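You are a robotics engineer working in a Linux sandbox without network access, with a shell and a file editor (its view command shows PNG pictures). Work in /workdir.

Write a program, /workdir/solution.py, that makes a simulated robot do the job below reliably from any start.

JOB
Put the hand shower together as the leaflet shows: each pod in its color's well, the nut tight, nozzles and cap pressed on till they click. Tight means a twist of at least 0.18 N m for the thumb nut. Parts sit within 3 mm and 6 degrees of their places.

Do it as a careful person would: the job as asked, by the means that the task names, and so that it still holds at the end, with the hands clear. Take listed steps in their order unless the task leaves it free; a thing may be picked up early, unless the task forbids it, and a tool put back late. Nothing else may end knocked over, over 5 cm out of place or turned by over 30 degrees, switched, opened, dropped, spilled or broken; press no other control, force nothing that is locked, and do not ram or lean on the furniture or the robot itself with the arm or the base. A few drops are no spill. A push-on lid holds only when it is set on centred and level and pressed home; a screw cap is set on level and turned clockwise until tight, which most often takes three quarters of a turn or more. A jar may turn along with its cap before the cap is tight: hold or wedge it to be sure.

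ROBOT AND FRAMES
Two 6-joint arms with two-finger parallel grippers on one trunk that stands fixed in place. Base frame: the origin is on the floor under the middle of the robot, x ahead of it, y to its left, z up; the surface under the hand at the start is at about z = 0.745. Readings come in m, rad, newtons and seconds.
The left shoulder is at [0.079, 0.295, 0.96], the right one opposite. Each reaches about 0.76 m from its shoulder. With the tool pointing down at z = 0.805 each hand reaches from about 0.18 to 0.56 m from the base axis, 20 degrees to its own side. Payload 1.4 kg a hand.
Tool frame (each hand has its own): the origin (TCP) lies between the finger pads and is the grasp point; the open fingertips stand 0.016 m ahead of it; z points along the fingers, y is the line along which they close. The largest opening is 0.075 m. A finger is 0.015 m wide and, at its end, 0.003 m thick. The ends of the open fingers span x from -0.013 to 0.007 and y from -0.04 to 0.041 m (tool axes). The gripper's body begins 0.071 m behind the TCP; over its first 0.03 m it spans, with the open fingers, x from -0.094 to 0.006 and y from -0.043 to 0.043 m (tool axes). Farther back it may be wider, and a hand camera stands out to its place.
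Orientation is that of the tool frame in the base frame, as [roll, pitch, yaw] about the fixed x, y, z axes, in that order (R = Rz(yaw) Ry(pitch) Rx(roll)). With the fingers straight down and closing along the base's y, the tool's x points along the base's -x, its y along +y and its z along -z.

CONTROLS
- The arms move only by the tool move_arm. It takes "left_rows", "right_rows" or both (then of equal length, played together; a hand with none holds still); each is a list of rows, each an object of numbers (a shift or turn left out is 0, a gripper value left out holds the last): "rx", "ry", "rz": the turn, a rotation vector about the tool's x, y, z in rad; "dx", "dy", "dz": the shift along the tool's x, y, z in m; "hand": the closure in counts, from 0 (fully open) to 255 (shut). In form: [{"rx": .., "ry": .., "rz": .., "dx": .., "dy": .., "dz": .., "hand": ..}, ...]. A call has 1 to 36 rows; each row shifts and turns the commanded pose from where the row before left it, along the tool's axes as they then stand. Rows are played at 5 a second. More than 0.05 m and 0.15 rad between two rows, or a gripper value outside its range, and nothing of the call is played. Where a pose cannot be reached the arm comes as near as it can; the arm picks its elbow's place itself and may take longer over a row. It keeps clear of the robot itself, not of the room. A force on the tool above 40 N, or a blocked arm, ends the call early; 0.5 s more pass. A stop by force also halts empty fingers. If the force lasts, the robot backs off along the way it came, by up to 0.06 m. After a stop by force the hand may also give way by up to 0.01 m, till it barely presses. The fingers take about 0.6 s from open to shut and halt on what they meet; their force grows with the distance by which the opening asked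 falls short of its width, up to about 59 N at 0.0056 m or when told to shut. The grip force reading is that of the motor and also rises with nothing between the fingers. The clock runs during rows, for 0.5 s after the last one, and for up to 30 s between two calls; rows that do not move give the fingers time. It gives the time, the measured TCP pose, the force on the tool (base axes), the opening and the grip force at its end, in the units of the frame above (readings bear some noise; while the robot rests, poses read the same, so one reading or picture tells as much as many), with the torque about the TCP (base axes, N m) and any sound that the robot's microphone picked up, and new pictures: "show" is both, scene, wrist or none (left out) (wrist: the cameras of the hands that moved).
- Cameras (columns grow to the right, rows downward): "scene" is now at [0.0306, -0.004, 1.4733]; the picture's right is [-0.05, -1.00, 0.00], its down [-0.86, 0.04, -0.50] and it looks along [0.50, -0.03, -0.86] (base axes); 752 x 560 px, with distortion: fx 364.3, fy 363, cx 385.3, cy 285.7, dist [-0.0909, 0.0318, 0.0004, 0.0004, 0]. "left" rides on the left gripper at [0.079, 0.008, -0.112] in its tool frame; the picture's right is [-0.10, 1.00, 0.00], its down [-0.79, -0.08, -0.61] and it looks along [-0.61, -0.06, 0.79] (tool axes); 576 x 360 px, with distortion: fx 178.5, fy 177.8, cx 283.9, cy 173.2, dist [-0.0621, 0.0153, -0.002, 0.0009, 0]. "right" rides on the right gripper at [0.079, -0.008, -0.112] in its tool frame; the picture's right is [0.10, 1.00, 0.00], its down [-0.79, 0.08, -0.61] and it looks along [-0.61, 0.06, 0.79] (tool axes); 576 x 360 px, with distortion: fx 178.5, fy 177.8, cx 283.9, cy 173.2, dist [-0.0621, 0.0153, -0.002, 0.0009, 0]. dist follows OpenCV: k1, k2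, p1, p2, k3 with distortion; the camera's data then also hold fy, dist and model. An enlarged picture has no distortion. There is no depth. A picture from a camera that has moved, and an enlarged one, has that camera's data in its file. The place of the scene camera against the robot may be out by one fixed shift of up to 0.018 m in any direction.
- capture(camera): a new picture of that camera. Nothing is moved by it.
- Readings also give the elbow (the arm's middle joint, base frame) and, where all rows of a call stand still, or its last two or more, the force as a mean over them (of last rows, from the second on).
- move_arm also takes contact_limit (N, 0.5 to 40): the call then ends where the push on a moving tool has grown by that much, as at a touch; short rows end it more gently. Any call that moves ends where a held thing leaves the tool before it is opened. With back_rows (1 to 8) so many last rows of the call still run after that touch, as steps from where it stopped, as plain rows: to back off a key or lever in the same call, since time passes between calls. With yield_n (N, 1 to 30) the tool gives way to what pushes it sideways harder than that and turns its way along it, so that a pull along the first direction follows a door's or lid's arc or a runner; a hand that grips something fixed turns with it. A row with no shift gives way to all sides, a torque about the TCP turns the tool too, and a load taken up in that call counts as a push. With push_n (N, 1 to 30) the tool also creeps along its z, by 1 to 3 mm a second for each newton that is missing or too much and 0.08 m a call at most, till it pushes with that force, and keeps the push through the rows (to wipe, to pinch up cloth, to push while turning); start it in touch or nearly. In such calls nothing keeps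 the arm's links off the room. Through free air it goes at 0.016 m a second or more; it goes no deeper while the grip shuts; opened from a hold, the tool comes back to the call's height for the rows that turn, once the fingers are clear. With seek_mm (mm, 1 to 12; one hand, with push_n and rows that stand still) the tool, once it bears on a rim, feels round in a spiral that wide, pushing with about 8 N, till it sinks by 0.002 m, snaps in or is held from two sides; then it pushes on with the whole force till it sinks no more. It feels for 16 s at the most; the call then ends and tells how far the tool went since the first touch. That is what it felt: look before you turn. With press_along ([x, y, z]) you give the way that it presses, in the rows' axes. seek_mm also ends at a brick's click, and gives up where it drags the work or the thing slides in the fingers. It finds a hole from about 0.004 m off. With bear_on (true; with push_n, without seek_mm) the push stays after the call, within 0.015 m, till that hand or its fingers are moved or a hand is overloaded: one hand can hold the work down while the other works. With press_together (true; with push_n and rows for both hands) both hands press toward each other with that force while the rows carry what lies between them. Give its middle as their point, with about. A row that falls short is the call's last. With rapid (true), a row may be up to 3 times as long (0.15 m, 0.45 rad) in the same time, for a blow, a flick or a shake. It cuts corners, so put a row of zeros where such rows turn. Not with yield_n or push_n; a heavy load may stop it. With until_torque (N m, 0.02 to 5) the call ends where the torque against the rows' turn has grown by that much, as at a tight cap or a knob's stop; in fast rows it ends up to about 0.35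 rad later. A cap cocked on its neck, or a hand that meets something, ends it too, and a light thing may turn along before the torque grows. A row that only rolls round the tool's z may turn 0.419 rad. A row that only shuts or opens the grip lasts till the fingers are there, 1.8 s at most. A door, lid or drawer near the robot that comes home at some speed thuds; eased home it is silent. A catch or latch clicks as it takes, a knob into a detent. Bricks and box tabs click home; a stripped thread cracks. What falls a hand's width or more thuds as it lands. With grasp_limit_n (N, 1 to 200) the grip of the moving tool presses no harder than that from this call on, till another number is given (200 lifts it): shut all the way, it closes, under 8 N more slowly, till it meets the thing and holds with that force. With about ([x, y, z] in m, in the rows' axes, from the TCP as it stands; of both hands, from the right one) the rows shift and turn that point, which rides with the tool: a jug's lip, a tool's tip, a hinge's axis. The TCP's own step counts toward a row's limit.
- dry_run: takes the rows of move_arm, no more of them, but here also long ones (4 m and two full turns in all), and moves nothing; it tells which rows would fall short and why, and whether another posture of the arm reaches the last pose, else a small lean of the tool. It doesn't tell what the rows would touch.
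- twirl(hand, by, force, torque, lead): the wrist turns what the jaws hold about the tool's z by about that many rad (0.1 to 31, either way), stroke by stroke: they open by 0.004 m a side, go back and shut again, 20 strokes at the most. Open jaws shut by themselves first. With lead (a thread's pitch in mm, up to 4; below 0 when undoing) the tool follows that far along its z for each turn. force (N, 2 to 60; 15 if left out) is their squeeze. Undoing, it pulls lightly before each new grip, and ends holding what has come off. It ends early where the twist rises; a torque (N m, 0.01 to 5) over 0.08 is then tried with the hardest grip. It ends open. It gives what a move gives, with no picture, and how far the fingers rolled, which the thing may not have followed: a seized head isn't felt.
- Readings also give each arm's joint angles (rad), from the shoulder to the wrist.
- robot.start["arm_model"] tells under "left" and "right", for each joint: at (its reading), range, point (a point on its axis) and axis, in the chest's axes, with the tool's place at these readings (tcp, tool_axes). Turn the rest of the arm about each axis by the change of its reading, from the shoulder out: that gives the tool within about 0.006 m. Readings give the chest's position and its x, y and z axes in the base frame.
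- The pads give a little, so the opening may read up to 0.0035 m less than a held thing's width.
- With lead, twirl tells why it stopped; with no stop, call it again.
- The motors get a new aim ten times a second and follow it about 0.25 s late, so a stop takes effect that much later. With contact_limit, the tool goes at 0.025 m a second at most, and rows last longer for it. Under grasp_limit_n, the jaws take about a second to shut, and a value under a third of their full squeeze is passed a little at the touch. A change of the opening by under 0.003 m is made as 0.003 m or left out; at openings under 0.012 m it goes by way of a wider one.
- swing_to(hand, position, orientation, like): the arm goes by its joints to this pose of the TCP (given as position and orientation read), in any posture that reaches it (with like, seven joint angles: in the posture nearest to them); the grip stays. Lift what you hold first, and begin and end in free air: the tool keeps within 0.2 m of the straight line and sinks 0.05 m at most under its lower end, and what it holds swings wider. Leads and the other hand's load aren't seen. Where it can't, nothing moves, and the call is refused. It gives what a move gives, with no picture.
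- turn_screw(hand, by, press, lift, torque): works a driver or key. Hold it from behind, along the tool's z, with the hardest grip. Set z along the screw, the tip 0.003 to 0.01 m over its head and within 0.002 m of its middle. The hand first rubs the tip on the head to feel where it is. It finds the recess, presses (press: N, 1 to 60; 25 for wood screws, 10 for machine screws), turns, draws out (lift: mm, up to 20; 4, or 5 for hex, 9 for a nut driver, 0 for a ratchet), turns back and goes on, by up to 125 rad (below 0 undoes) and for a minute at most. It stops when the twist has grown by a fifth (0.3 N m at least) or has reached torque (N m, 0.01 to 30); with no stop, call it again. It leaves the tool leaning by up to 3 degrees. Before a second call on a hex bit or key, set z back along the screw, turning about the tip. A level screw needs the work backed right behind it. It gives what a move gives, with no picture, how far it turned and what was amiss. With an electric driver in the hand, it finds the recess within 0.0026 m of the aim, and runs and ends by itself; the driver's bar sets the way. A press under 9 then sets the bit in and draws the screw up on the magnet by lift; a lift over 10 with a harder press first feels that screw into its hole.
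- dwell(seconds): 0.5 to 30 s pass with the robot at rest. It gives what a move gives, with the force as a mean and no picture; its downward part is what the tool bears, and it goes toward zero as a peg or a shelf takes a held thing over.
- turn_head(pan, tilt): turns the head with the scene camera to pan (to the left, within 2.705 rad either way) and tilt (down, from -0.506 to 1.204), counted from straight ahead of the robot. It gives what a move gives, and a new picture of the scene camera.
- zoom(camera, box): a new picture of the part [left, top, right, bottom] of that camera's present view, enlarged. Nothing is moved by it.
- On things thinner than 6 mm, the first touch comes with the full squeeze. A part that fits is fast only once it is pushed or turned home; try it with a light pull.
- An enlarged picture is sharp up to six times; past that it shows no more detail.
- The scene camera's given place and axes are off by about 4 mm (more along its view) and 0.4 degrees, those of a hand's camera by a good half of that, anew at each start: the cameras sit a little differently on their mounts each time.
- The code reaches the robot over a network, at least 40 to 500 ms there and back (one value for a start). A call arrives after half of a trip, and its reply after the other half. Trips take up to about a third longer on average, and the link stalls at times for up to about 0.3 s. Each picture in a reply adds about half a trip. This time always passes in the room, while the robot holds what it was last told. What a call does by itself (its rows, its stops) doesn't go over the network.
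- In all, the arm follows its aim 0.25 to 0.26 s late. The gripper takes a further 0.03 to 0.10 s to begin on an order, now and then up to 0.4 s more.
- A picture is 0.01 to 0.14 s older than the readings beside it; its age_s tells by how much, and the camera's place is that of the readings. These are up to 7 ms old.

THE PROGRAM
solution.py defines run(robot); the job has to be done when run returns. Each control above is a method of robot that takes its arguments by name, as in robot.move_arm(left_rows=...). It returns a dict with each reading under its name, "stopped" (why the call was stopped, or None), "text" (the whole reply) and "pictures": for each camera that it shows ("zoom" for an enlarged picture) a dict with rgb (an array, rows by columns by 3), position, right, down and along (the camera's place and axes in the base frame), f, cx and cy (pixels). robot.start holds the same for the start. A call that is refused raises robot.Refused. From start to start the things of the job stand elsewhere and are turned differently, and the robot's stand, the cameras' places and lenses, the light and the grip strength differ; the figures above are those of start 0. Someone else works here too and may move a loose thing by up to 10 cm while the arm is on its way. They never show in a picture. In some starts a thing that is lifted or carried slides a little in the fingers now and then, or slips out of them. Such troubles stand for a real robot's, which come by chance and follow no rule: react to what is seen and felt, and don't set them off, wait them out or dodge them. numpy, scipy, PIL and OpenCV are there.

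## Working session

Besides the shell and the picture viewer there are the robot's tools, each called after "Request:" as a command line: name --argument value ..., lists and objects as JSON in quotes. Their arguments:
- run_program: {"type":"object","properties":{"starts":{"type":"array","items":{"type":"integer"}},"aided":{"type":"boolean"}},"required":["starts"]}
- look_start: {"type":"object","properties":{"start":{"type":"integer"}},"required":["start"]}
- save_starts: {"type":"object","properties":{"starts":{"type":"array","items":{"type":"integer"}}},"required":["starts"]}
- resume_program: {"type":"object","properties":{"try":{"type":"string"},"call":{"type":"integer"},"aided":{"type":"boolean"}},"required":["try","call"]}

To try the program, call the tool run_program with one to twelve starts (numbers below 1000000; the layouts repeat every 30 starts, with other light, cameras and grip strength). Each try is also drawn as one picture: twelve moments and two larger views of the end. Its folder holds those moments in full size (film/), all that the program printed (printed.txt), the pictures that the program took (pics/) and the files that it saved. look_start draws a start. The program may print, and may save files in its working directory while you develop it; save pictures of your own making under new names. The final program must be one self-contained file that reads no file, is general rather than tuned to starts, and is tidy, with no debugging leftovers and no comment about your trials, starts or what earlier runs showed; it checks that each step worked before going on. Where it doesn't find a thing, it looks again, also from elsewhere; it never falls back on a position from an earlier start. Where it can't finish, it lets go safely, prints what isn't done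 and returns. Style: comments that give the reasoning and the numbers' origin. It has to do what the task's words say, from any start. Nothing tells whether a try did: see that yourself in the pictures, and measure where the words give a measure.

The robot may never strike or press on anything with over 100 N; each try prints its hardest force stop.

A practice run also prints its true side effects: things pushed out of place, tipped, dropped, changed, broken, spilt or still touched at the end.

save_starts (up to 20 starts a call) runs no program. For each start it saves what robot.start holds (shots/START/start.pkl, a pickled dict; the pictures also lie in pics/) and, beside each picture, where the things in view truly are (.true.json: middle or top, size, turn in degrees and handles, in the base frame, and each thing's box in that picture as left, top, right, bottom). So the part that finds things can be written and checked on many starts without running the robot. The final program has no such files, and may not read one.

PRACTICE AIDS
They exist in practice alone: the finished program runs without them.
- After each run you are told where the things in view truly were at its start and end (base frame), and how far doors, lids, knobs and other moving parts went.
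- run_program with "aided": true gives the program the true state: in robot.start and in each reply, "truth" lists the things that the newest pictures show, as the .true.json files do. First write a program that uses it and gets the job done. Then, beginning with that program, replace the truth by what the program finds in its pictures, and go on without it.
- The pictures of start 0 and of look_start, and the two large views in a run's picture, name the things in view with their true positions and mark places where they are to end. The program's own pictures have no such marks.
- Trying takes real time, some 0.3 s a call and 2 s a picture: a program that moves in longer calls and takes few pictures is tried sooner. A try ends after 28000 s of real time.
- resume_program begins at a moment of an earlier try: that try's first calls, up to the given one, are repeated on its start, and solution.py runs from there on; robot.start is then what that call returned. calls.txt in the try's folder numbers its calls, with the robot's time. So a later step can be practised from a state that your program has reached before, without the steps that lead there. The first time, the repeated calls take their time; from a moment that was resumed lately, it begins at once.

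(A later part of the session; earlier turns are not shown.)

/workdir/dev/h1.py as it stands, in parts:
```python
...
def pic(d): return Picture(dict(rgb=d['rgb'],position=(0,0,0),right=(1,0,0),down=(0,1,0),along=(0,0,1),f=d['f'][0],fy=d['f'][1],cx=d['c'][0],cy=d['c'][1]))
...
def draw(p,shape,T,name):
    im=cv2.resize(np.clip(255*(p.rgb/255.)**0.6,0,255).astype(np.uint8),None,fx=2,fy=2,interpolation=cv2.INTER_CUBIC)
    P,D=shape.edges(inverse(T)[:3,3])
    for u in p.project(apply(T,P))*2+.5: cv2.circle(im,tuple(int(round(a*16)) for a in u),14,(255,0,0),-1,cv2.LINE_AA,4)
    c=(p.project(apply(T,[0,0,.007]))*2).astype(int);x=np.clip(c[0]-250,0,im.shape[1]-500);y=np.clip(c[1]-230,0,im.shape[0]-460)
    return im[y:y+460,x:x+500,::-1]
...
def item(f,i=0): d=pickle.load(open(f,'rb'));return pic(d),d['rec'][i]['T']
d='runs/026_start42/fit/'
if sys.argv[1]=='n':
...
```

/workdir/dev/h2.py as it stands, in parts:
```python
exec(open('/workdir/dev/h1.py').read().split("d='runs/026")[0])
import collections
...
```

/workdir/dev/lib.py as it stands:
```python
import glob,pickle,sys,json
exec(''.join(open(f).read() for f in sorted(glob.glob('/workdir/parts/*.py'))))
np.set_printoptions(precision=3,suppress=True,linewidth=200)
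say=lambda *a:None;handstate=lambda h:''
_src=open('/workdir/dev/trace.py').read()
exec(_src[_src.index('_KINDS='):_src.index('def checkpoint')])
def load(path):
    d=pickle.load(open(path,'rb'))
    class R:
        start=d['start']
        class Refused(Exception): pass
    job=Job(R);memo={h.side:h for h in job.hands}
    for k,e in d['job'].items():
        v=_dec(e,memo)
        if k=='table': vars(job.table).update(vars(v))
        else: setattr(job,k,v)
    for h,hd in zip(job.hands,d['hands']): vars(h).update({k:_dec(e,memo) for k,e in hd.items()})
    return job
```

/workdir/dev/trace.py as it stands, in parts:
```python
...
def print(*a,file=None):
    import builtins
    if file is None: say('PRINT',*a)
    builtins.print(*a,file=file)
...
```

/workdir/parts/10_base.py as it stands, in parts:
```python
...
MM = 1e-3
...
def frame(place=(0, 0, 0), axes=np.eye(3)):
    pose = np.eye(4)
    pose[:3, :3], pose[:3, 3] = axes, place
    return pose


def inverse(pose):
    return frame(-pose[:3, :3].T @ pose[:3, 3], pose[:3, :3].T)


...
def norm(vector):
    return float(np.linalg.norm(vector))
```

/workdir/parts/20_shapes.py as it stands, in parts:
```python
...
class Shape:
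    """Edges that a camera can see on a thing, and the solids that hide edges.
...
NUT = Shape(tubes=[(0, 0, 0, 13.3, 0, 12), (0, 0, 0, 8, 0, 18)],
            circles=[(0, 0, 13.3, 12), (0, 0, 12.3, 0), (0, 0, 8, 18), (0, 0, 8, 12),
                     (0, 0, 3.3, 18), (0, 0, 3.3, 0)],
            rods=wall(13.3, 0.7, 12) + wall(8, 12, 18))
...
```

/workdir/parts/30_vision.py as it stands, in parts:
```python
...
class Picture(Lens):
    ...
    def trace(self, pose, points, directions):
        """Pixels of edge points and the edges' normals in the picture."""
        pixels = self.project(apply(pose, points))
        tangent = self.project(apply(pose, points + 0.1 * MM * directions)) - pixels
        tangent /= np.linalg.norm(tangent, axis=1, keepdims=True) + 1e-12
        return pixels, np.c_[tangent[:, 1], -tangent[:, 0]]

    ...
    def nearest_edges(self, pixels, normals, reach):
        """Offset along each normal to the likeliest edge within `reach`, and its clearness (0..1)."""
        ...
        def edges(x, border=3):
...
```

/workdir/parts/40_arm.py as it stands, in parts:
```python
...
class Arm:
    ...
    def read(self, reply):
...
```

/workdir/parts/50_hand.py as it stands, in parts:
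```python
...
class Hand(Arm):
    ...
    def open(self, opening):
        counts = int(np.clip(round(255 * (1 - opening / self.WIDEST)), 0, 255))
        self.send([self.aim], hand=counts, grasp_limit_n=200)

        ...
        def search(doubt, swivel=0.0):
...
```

View /workdir/v/a.png

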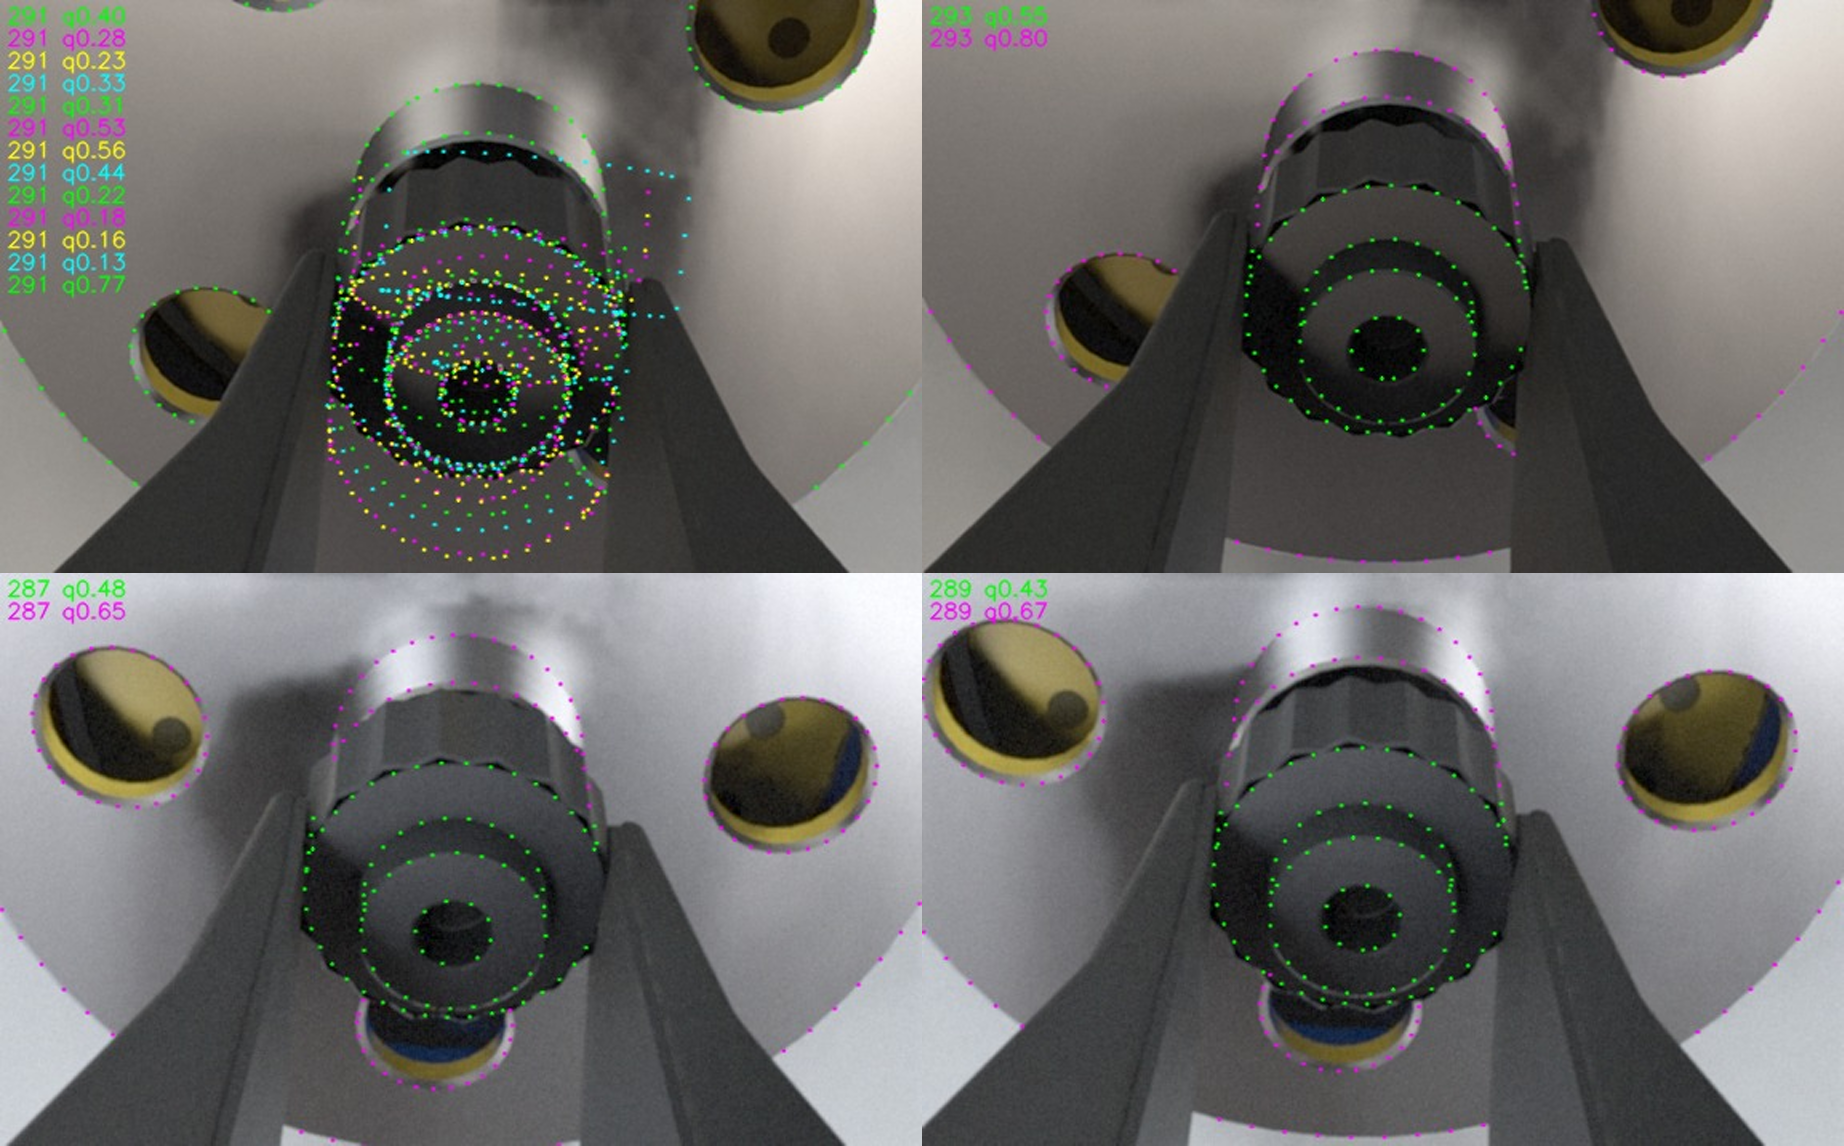

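```bash
cd /workdir && cat > dev/h4.py <<'E'
exec(open('/workdir/dev/h1.py').read().split("d='runs/026")[0])
import re
items=[]
for s in (128,134,136,138,139,141,146,145,135):
    L=open(f'runs/027_start{s}/log.txt').read().splitlines()
    c=[int(l.split()[0]) for l in L if 'inspect thumb nut' in l]
    for n,h in ((c[-1],65.7),(c[-2],None),(c[-6],None)):
        d=pickle.load(open(f'runs/027_start{s}/fit/{n:03d}.pkl','rb'));B=d['rec'][0]['T'];N=d['rec'][1]['T']
        z=(inverse(B)@N)[2,3]*1e3;print(s,n,'%.1f'%z,'%.2f %.2f'%(d['rec'][0]['q'],d['rec'][1]['q']),'%.0f'%(norm(N[:3,3])*1e3))
        items.append((pic(d),B@frame((0,0,(h or z)*MM))))
pickle.dump([(p.rgb.astype(np.uint8),p.focal,p.centre,T) for p,T in items],open('dev/nuts.pkl','wb'))
def score(r,z,out=False):
    v=[]
    for p,T in items:
        P,D=Shape(circles=[(0,0,r,z)]).edges(inverse(T)[:3,3]);px,nm=p.trace(T,P,D)
        o,c=p.nearest_edges(px,nm,2);v.append((c*np.exp(-(o/0.8)**2)).mean())
    return np.mean(v)
for rs,zs in (((12,14.1),(10.5,13.6)),((7,8.6),(16.5,19.1)),((7,8.6),(10.5,13.6)),((2.6,3.9),(16.5,19.1))):
    zs=np.arange(*zs,.25);print('     ',' '.join('%4.1f'%z for z in zs))
    for r in np.arange(*rs,.15): print('%5.2f'%r,' '.join('%4.0f'%(100*score(r,z)) for z in zs))
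cv2.imwrite('v/a.png',np.hstack([cv2.resize(draw(p,NUT,T,''),None,fx=1.3,fy=1.3) for p,T in (items[1],items[7],items[13])]))
E
./py dev/h4.py
```

```text
128 407 66.1 0.63 0.54 170
128 396 66.0 0.63 0.49 152
128 365 68.3 0.61 0.51 153
134 378 65.7 0.65 0.51 176
134 367 65.8 0.64 0.50 155
134 336 68.2 0.64 0.54 155
136 382 65.7 0.60 0.54 178
136 371 66.3 0.58 0.52 156
136 340 68.5 0.58 0.50 157
138 389 65.8 0.60 0.60 180
138 376 66.1 0.63 0.57 156
138 345 68.7 0.62 0.54 156
139 453 65.9 0.59 0.46 170
139 442 66.0 0.59 0.47 151
139 411 68.2 0.57 0.48 153
141 444 65.9 0.59 0.50 170
141 432 66.4 0.62 0.49 153
141 401 68.7 0.61 0.46 156
146 372 65.5 0.69 0.63 184
146 360 66.3 0.64 0.52 160
146 329 68.1 0.64 0.56 157
145 479 65.7 0.65 0.48 184
145 467 66.1 0.64 0.55 160
145 436 68.4 0.62 0.56 160
135 409 66.2 0.64 0.51 179
135 398 65.8 0.63 0.55 158
135 367 68.3 0.64 0.56 159
      10.5 10.8 11.0 11.2 11.5 11.8 12.0 12.2 12.5 12.8 13.0 13.2 13.5
12.00   19   17   14   11    9    7    6    5    4    5    7   11   15
12.15   22   21   19   16   12    9    7    5    5    7   10   14   18
12.30   23   24   23   21   17   13   10    8    9   11   15   18   21
12.45   22   24   25   24   22   19   16   14   15   17   20   22   22
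12.60   19   22   24   25   26   25   23   22   23   25   26   25   23
12.75   18   19   21   23   25   27   30   31   32   32   30   26   22
12.90   17   17   18   20   23   28   33   38   39   37   33   27   22
13.05   17   16   16   18   21   27   34   40   42   39   33   27   21
13.20   17   17   18   19   23   28   34   38   38   36   32   27   22
13.35   18   19   20   24   27   30   33   33   32   30   28   26   22
13.50   19   21   24   28   31   33   31   28   25   23   23   23   22
13.65   20   23   28   32   33   32   29   24   20   18   18   19   20
13.80   21   25   29   32   31   29   25   21   17   15   15   15   17
13.95   23   26   29   29   27   24   20   17   15   14   13   13   14
      16.5 16.8 17.0 17.2 17.5 17.8 18.0 18.2 18.5 18.8 19.0
 7.00   16   11    7    7    7    9   10   11   11   11   11
 7.15   25   19   14   11   11   12   13   13   12   12   12
 7.30   30   28   23   18   16   15   14   14   13   14   15
 7.45   31   34   32   27   22   18   16   15   15   17   18
 7.60   28   34   37   36   30   24   20   18   20   21   22
 7.75   22   29   36   39   37   33   28   25   25   25   25
 7.90   18   23   29   36   40   40   37   35   32   29   27
 8.05   15   18   23   30   37   42   44   42   37   32   28
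 8.20   14   16   19   24   31   39   43   43   39   33   28
 8.35   15   16   18   21   25   31   35   38   37   33   29
 8.50   15   16   17   18   20   22   25   29   32   32   29
      10.5 10.8 11.0 11.2 11.5 11.8 12.0 12.2 12.5 12.8 13.0 13.2 13.5
 7.00   24   23   18   13   10    9   10   10   10    9    8    8    8
 7.15   24   26   25   21   16   13   11   10    9    7    7    6    7
 7.30   23   27   29   28   24   18   14   10    8    7    6    6    6
 7.45   21   25   29   32   31   26   19   13    9    7    6    6    6
 7.60   17   21   26   31   34   33   27   19   13    9    8    7    7
 7.75   15   18   22   27   31   34   32   27   20   15   11    9    8
 7.90   13   15   18   21   25   29   33   33   29   23   17   13   11
 8.05   11   12   14   15   18   22   27   32   33   30   25   19   15
 8.20   10   11   11   11   12   15   19   25   31   33   31   26   20
 8.35   10    9    9    9    9   10   12   17   23   29   31   30   26
 8.50    9    8    8    7    7    8    9   11   15   20   26   29   28
      16.5 16.8 17.0 17.2 17.5 17.8 18.0 18.2 18.5 18.8 19.0
 2.60   23   23   20   14    9    7    9   13   19   23   24
 2.75   21   25   26   23   19   16   18   22   26   26   24
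 2.90   20   25   30   33   32   31   32   32   31   28   23
 3.05   18   24   32   40   46   49   48   43   35   28   22
 3.20   16   23   32   44   55   62   59   49   38   28   21
 3.35   15   22   31   43   55   62   60   52   40   29   22
 3.50   15   22   30   39   46   50   50   46   39   30   24
 3.65   16   23   28   32   34   33   34   36   35   31   26
 3.80   19   23   25   24   20   17   19   24   28   30   27
```

View /workdir/v/a.png

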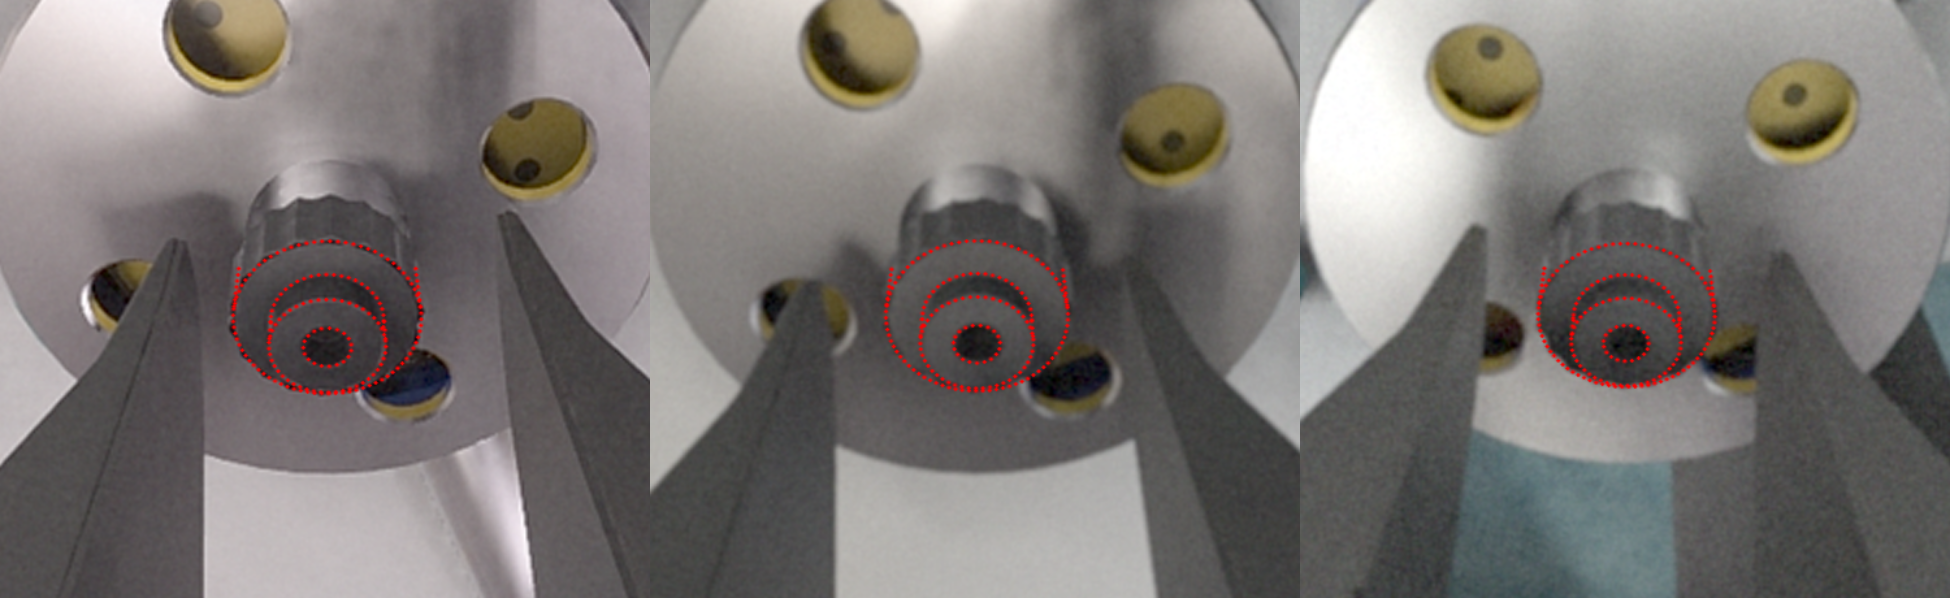

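```bash
cd /workdir && cat > dev/h5.py <<'E'
import glob,re,sys,numpy as np
for d in sorted(glob.glob('runs/%s_start*'%sys.argv[1])):
    L=open(d+'/log.txt').read().splitlines();out=[];cur=None
    for l in L:
        if 'clicks_home' in l and '!!' not in l: cur=dict(k=l.split()[-1],g=[],snap=0,F=0);out.append(cur)
        if cur is None: continue
        if 'snap' in l: cur['snap']=1
        if ' press ' in l: cur['F']=int(float(l.split('press')[1].split()[0]))
        if ' stir ' in l: cur['stir']=1
        m=re.search(r'gauge \[\s*(\S+)\s+(\S+)\] h (\S+)',l)
        if m: cur['g'].append((int(l.split()[0]),*map(float,m.groups())))
    print(d[-8:],' | '.join('%s%s%s%d %.1f/%.1f'%(c['k'][0],'' if c['snap'] else ' FAIL','s' if c.get('stir') else '',c['F'],np.hypot(*c['g'][-1][1:3]),c['g'][-1][3]) for c in out if c['g']))
E
python3 dev/h5.py 027 2>/dev/null || ./py dev/h5.py 027; ./py dev/h5.py 024; ./py dev/h5.py 023;./py dev/h5.py 022
```

```text
start128 n14 0.3/48.4 | n14 1.0/48.9 | n14 0.4/48.0 | n19 0.5/48.1 | c14 0.3/76.7
start130 
start134 n14 0.2/47.9 | n14 0.6/48.7 | n14 0.3/48.0 | n14 0.2/48.6 | c8 0.8/76.9
start135 n FAILs19 3.5/52.2 | n14 1.0/48.9 | n14 0.2/48.1 | n14 0.4/47.8 | n14 0.9/47.7 | c8 0.3/76.8
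start136 n14 0.1/48.8 | n FAIL23 0.2/51.1 | n FAIL23 0.1/51.8 | n FAIL23 0.1/51.8 | n FAIL23 2.3/51.1 | n FAIL23 0.2/50.6 | n FAILs23 0.1/52.0 | n FAIL23 2.2/52.7 | n FAIL23 0.1/51.4 | n FAIL23 0.1/52.5 | n14 0.6/47.7 | n FAIL23 0.2/51.3 | n FAIL23 0.3/50.7 | n FAIL23 0.2/51.1 | n14 0.6/47.3 | n14 1.6/46.7 | c8 0.6/77.2
start138 n14 0.5/48.1 | n14 0.2/48.2 | n14 0.4/47.8 | n FAIL23 0.7/50.8 | n FAIL23 0.7/50.7 | n FAIL23 0.7/50.7 | n14 0.7/47.8 | c14 0.3/77.6
start139 n19 0.5/47.6 | n FAIL23 0.3/49.5 | n FAIL23 2.9/39.2 | n FAIL23 2.2/55.7 | n19 0.4/48.1 | n14 0.6/49.0 | n14 0.6/47.7 | c14 0.1/77.7
start141 n19 1.3/47.3 | n FAIL23 0.1/47.8 | n FAIL23 0.1/48.8 | ns19 0.4/48.9 | n14 0.3/48.0 | n19 0.8/49.3 | c14 0.3/78.1
start144 
start145 n FAILs23 3.9/54.1 | n19 0.9/48.8 | n FAIL23 0.2/50.6 | n FAIL23 0.1/50.7 | n FAIL23 0.1/50.9 | ns14 0.3/47.9 | n19 0.4/47.9 | n19 0.8/47.1 | c8 1.6/74.9
start146 n FAILs23 3.1/53.1 | ns19 0.4/48.2 | ns14 0.5/47.9 | n14 0.9/48.2 | ns14 1.4/47.6 | c8 1.2/75.8
start147 
start110 n14 0.2/48.5 | n14 0.9/48.2 | n14 0.5/49.2
start112 n19 1.1/49.4 | n19 0.2/49.0 | n19 0.5/48.9 | n14 0.4/48.2 | c14 0.4/76.1
start115 n FAILs23 1.1/48.6 | n FAILs23 0.4/47.4 | n FAILs23 0.7/48.2
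start118 n19 0.4/49.4 | n14 0.1/49.0 | n14 0.3/48.4 | ns14 4.9/49.8 | c14 1.1/74.8
start119 
start132 n14 0.4/49.4 | n14 0.9/49.9 | n14 0.4/49.0
_start90 
start103 
_start90 
```

```bash
cd /workdir && show(){ awk -v n=$2 '/clicks_home/&&!/!!/{c++} c==n' runs/027_start$1/log.txt | grep -v "measure\|feel\|inch" | head -${3:-14} | cut -c1-170; }; echo 136; show 136 1 12; show 136 2; show 136 11 12; echo 138; show 138 4; show 138 7 10; echo 145; show 145 3; show 145 6 12
```

```text
136
396   782   clicks_home left nozzle
397   786    move to [370.9  51.7  83.6] tcp[372.5  54.3  81.3] foot[370.3  54.3  57.7] lean 0.4 F[-0.3  0.8 -0.4] Mz 0.03 w 19.8
398   786    gauge [-3.3 -2.6] h 58.0 tcp[372.8  55.2  81.3] foot[370.2  55.2  58.0] lean 0.3 F[-0.3  0.8 -0.4] Mz 0.03 w 19.8
400   791    gauge [-1.2 -1.0] h 56.9 tcp[372.1  53.9  79.9] foot[369.1  53.9  56.9] lean 0.8 F[ 1.4 -1.2  0.3] Mz 0.02 w 20.5
402   796    gauge [-1.8 -0.0] h 55.2 tcp[372.8  53.2  78.0] foot[369.7  53.2  55.2] lean 1.0 F[ 1.1 -0.6 -0.3] Mz 0.00 w 20.5
404   800    gauge [ 0.3 -0.1] h 54.5 tcp[371.1  53.4  77.2] foot[367.9  53.2  54.5] lean 1.4 F[ 2.3 -1.9  1.9] Mz 0.01 w 20.5
405   803    dip 0.005475 [ 3.1  0.1 22.8] tcp[370.9  53.3  76.9] foot[367.6  53.1  54.1] lean 1.5 F[-1.0  1.0  3.1] Mz -0.02 w 20.5
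406   803    gauge [-0.2 -0.0] h 54.2 tcp[371.1  53.4  76.9] foot[367.8  53.3  54.2] lean 1.5 F[-1.0  1.0  3.1] Mz -0.02 w 20.5
407   806    press 8 tcp[371.1  53.8  73.9] foot[367.9  53.6  51.2] lean 1.4 F[ 1.1 -1.1 11.3] Mz 0.03 w 20.5
408   806    gauge [-0.1 -0.0] h 51.8 tcp[371.1  54.0  74.4] foot[367.8  53.7  51.8] lean 1.6 F[ 1.1 -1.1 11.3] Mz 0.03 w 20.5
409   809     TEXT move_arm ['heard: snap'] ['stopped', 'text', 'heard', 'pictures']
409   809    press 14 tcp[370.8  53.8  71.2] foot[367.5  53.5  48.6] lean 1.7 F[ 0.7 -0.8 17.8] Mz 0.00 w 20.5
429   847   clicks_home right nozzle
430   851    move to [328.6  19.7  85.3] tcp[328.3  20.0  84.0] foot[329.4  20.2  58.8] lean 0.1 F[-2.0 -0.9 -0.3] Mz 0.03 w 20.5
431   851    gauge [-0.5 -0.9] h 60.0 tcp[328.3  19.4  84.3] foot[328.9  19.4  60.0] lean 0.3 F[-2.0 -0.9 -0.3] Mz 0.03 w 20.5
433   856    gauge [-1.7 -1.1] h 60.3 tcp[329.8  19.8  84.2] foot[330.3  19.8  60.3] lean 0.5 F[0.4 1.1 0.1] Mz 0.01 w 20.5
434   859    dip 0.01126 [-0.3  0.0 23.9] tcp[327.5  19.5  77.0] foot[327.6  19.3  53.1] lean 0.8 F[-2.1 -1.9  2.9] Mz 0.03 w 20.5
435   859    gauge [-0.2 -0.2] h 54.0 tcp[328.1  19.0  77.9] foot[328.3  18.7  54.0] lean 0.8 F[-2.1 -1.9  2.9] Mz 0.03 w 20.5
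436   862    press 8 tcp[328.0  19.7  75.9] foot[328.2  19.4  52.0] lean 0.9 F[0.0 0.2 8.3] Mz -0.03 w 20.5
437   862    gauge [-0.2 -0.3] h 52.9 tcp[328.3  19.2  76.7] foot[328.5  18.9  52.9] lean 0.8 F[0.0 0.2 8.3] Mz -0.03 w 20.5
438   865    press 14 tcp[327.3  19.7  74.0] foot[327.5  19.3  50.2] lean 1.0 F[-1.1 -0.9 15.8] Mz 0.00 w 20.5
439   865    gauge [-0.2 -0.1] h 51.2 tcp[327.6  19.1  75.0] foot[327.9  18.8  51.2] lean 0.9 F[-1.1 -0.9 15.8] Mz 0.00 w 20.5
440   869    press 19 tcp[327.4  19.7  73.7] foot[327.6  19.3  49.8] lean 0.9 F[-1.0 -0.2 22.3] Mz -0.01 w 20.5
441   869    gauge [-0.2 -0.1] h 51.1 tcp[327.5  19.2  75.0] foot[327.7  18.8  51.1] lean 0.9 F[-1.0 -0.2 22.3] Mz -0.01 w 20.5
442   872    press 23 tcp[326.1  19.2  73.9] foot[326.3  18.9  50.0] lean 1.0 F[-1.1  0.2 26.2] Mz -0.08 w 20.5
443   872    gauge [-0.2 -0.1] h 51.1 tcp[326.6  18.5  74.9] foot[326.9  18.2  51.1] lean 1.0 F[-1.1  0.2 26.2] Mz -0.08 w 20.5
673  1293   clicks_home left nozzle
674  1297    move to [329.8  16.7  87.8] tcp[329.0  17.3  85.5] foot[328.8  17.2  57.8] lean 0.2 F[ 0.9 -1.1 -0.2] Mz -0.02 w 20.5
675  1297    gauge [-0.9 -0.3] h 57.7 tcp[329.7  18.0  85.3] foot[329.0  18.3  57.7] lean 0.5 F[ 0.9 -1.1 -0.2] Mz -0.02 w 20.5
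677  1303    gauge [-1.3  0.4] h 58.0 tcp[330.0  17.3  85.3] foot[329.3  17.5  58.0] lean 0.5 F[-0.7  0.5  0.7] Mz 0.02 w 20.5
678  1306    dip 0.008976 [ 0.5  0.2 27.3] tcp[329.0  16.5  80.5] foot[328.0  16.9  53.2] lean 1.0 F[-1.6  1.8  2.7] Mz 0.01 w 20.5
679  1306    gauge [-0.6  0.7] h 53.5 tcp[329.2  16.6  80.7] foot[328.2  16.9  53.5] lean 0.9 F[-1.6  1.8  2.7] Mz 0.01 w 20.5
680  1310    press 8 tcp[329.9  16.7  78.8] foot[329.0  17.1  51.6] lean 0.8 F[-0.3  0.3  8.2] Mz 0.02 w 20.5
681  1310    gauge [-0.6  0.7] h 52.2 tcp[329.7  16.9  79.4] foot[328.7  17.2  52.2] lean 1.0 F[-0.3  0.3  8.2] Mz 0.02 w 20.5
682  1313     TEXT move_arm ['heard: snap'] ['stopped', 'text', 'heard', 'pictures']
682  1313    press 14 tcp[329.1  16.3  74.4] foot[328.1  16.7  47.2] lean 1.1 F[-0.2  0.5 14.9] Mz 0.05 w 20.5
683  1313    gauge [-0.4  0.5] h 47.7 tcp[329.4  16.7  74.7] foot[328.2  16.9  47.7] lean 1.2 F[-0.2  0.5 14.9] Mz 0.05 w 20.5
686  1318   move to [328.6  15.7 105.9] tcp[329.3  15.8 107.2] F[0.4 0.6 0.4] Mz -0.01 w 29.6
138
492   967   clicks_home right nozzle
493   972    move to [387.9 -33.7  84.6] tcp[389.0 -32.7  82.8] foot[390.2 -34.4  58.2] lean 0.3 F[ 0.1 -0.6 -0.5] Mz 0.02 w 20.6
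494   972    gauge [ 0.4 -3.0] h 59.4 tcp[386.0 -31.9  83.4] foot[387.6 -33.7  59.4] lean 0.3 F[ 0.1 -0.6 -0.5] Mz 0.02 w 20.6
496   977    gauge [-1.6 -1.2] h 60.4 tcp[387.6 -33.3  84.1] foot[389.5 -35.4  60.4] lean 1.2 F[-1.3 -1.0  0.2] Mz 0.01 w 20.6
497   981    dip 0.01139 [ 2.3  0.2 23.8] tcp[389.0 -34.5  77.2] foot[390.7 -37.1  53.5] lean 1.8 F[-1.9 -1.6  3.8] Mz 0.00 w 20.6
498   981    gauge [0.7 0.2] h 53.6 tcp[385.9 -34.8  77.4] foot[387.4 -37.2  53.6] lean 1.6 F[-1.9 -1.6  3.8] Mz 0.00 w 20.6
499   984    press 8 tcp[387.6 -34.2  74.4] foot[389.0 -36.7  50.7] lean 1.7 F[-0.2  0.2 10.8] Mz 0.00 w 20.6
500   984    gauge [0.7 0.2] h 51.4 tcp[384.9 -34.5  75.2] foot[386.3 -37.0  51.4] lean 1.6 F[-0.2  0.2 10.8] Mz 0.00 w 20.6
501   988    press 14 tcp[387.5 -34.6  74.1] foot[388.9 -37.2  50.4] lean 1.9 F[-0.8 -0.7 17.9] Mz -0.03 w 20.6
502   988    gauge [0.8 0.2] h 51.1 tcp[384.6 -34.8  74.9] foot[386.0 -37.2  51.1] lean 1.6 F[-0.8 -0.7 17.9] Mz -0.03 w 20.6
503   992    press 19 tcp[387.2 -34.9  74.0] foot[388.5 -37.4  50.2] lean 1.9 F[-2.0 -1.9 23.7] Mz 0.01 w 20.6
504   992    gauge [0.8 0.2] h 51.0 tcp[384.3 -34.7  74.8] foot[385.7 -37.1  51.0] lean 1.5 F[-2.0 -1.9 23.7] Mz 0.01 w 20.6
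505   996    press 23 tcp[386.8 -35.5  72.8] foot[388.1 -38.0  49.0] lean 2.0 F[-2.5 -2.4 27.1] Mz -0.06 w 20.6
506   996    gauge [0.7 0.0] h 50.8 tcp[383.9 -35.3  74.6] foot[385.2 -37.7  50.8] lean 1.7 F[-2.5 -2.4 27.1] Mz -0.06 w 20.6
569  1124   clicks_home right nozzle
570  1129    move to [385.1 -27.9  83.6] tcp[383.9 -27.2  84.9] foot[383.8 -26.8  61.4] lean 0.2 F[-1.5 -1.7  0.7] Mz -0.05 w 20.4
571  1129    gauge [-0.4 -2.6] h 61.9 tcp[383.9 -26.2  85.2] foot[383.8 -26.1  61.9] lean 0.4 F[-1.5 -1.7  0.7] Mz -0.05 w 20.4
573  1134    gauge [-1.7 -1.5] h 62.2 tcp[384.8 -26.9  85.4] foot[384.9 -26.9  62.2] lean 0.7 F[0.1 0.2 0.2] Mz -0.02 w 20.4
574  1138    dip 0.01318 [ 0.1  0.5 23.2] tcp[384.6 -29.1  77.3] foot[384.4 -29.3  54.1] lean 0.7 F[-1.4 -0.7  2.1] Mz 0.00 w 20.4
575  1138    gauge [-0.4 -0.5] h 54.5 tcp[383.7 -27.9  77.4] foot[383.5 -28.2  54.5] lean 0.6 F[-1.4 -0.7  2.1] Mz 0.00 w 20.4
576  1141    press 8 tcp[384.1 -28.3  75.2] foot[383.9 -28.6  52.3] lean 0.5 F[-0.6 -0.7  8.6] Mz -0.03 w 20.4
577  1141    gauge [-0.5 -0.5] h 52.6 tcp[383.5 -27.3  75.5] foot[383.3 -27.5  52.6] lean 0.6 F[-0.6 -0.7  8.6] Mz -0.03 w 20.4
578  1145     TEXT move_arm ['heard: snap'] ['stopped', 'text', 'heard', 'pictures']
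578  1145    press 14 tcp[383.2 -28.3  70.3] foot[383.0 -28.6  47.5] lean 0.5 F[ 1.0  0.2 16.7] Mz 0.00 w 20.4
145
551  1039   clicks_home left nozzle
552  1043    move to [367.4  60.7  84.5] tcp[367.8  59.3  87.0] foot[368.9  57.3  62.6] lean 0.1 F[-0.7  0.7  0.2] Mz 0.03 w 20.6
553  1043    gauge [-2.5  2.3] h 62.8 tcp[368.8  59.3  87.2] foot[369.6  57.5  62.8] lean 0.5 F[-0.7  0.7  0.2] Mz 0.03 w 20.6
554  1047    dip 0.01383 [-2.5 -0.1 24.4] tcp[366.1  61.2  77.5] foot[366.6  59.7  53.0] lean 1.6 F[-1.5  1.5  3.0] Mz 0.04 w 20.6
555  1047    gauge [-0.4  0.0] h 54.3 tcp[366.8  61.1  78.6] foot[367.2  59.8  54.3] lean 1.8 F[-1.5  1.5  3.0] Mz 0.04 w 20.6
556  1050    press 8 tcp[366.0  60.4  76.6] foot[366.3  58.9  52.3] lean 1.8 F[-0.5  1.4  8.0] Mz -0.03 w 20.6
557  1050    gauge [-0.4 -0.0] h 53.3 tcp[366.7  60.5  77.5] foot[367.0  59.2  53.3] lean 2.0 F[-0.5  1.4  8.0] Mz -0.03 w 20.6
558  1053    press 14 tcp[365.5  60.3  74.0] foot[365.7  59.0  49.8] lean 2.2 F[-1.1  1.8 14.8] Mz 0.02 w 20.6
559  1053    gauge [-0.3  0.0] h 51.1 tcp[366.3  60.1  75.2] foot[366.6  58.8  51.1] lean 2.0 F[-1.1  1.8 14.8] Mz 0.02 w 20.6
560  1056    press 19 tcp[365.4  60.1  74.0] foot[365.7  58.8  49.9] lean 2.0 F[-0.1  0.7 20.7] Mz 0.00 w 20.6
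561  1056    gauge [-0.3  0.1] h 50.9 tcp[366.1  59.9  75.1] foot[366.4  58.6  50.9] lean 2.0 F[-0.1  0.7 20.7] Mz 0.00 w 20.6
562  1060    press 23 tcp[365.0  60.1  73.7] foot[365.4  58.8  49.6] lean 2.0 F[ 0.6  0.6 25.0] Mz -0.06 w 20.6
563  1060    gauge [-0.2  0.1] h 50.6 tcp[365.9  59.9  74.9] foot[366.2  58.6  50.6] lean 2.0 F[ 0.6  0.6 25.0] Mz -0.06 w 20.6
564  1063   move to [365.9  59.9  90.3] tcp[367.7  58.7  91.1] foot[367.9  57.4  66.9] lean 2.0 F[ 0.5 -0.3  0.4] Mz -0.01 w 20.6
622  1158   clicks_home left nozzle
623  1162    move to [369.3  58.9  84.4] tcp[367.4  59.6  82.4] foot[367.8  59.5  58.0] lean 0.3 F[-0.6  0.3 -1.2] Mz 0.03 w 20.6
624  1162    gauge [ 0.3 -0.2] h 57.9 tcp[367.5  59.8  82.0] foot[367.7  59.9  57.9] lean 0.1 F[-0.6  0.3 -1.2] Mz 0.03 w 20.6
626  1166    gauge [ 0.2 -0.4] h 58.3 tcp[367.7  59.8  82.2] foot[367.9  59.9  58.3] lean 0.2 F[ 0.9 -0.4 -0.8] Mz -0.01 w 20.6
628  1170    gauge [-0.0 -0.5] h 58.8 tcp[367.6  59.6  82.5] foot[367.8  59.7  58.8] lean 0.3 F[-1.5  0.7  0.5] Mz 0.01 w 20.6
630  1175    gauge [ 0.1 -0.6] h 59.1 tcp[367.5  59.6  82.8] foot[367.6  59.7  59.1] lean 0.4 F[-1.3  1.0 -0.2] Mz -0.01 w 20.6
632  1180    gauge [-1.5  0.1] h 59.2 tcp[369.2  59.2  82.9] foot[369.5  59.4  59.2] lean 0.6 F[-1.7  1.7 -0.7] Mz 0.04 w 20.6
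634  1184    gauge [-0.7 -0.3] h 59.5 tcp[368.6  59.5  83.1] foot[368.8  59.7  59.5] lean 0.4 F[-1.1  0.5  0.7] Mz 0.01 w 20.6
635  1188    dip 0.01053 [ 0.0 -0.1 23.6] tcp[366.5  60.7  75.6] foot[366.3  61.1  52.0] lean 0.9 F[-1.4  1.0  2.1] Mz 0.00 w 20.6
636  1188    gauge [ 1.6 -1.6] h 53.4 tcp[366.6  60.7  76.9] foot[366.3  61.1  53.4] lean 0.9 F[-1.4  1.0  2.1] Mz 0.00 w 20.6
637  1194    stir [ 1.6 -1.6] [ 0.1 -0.1 23.6] 0.006 tcp[369.0  59.1  77.2] foot[368.8  59.4  53.7] lean 0.6 F[0.0 0.5 2.9] Mz 0.00 w 20.6
638  1196    press 8 tcp[369.3  59.8  75.0] foot[369.1  60.2  51.4] lean 0.9 F[-0.6  0.3  8.3] Mz -0.01 w 20.6
```

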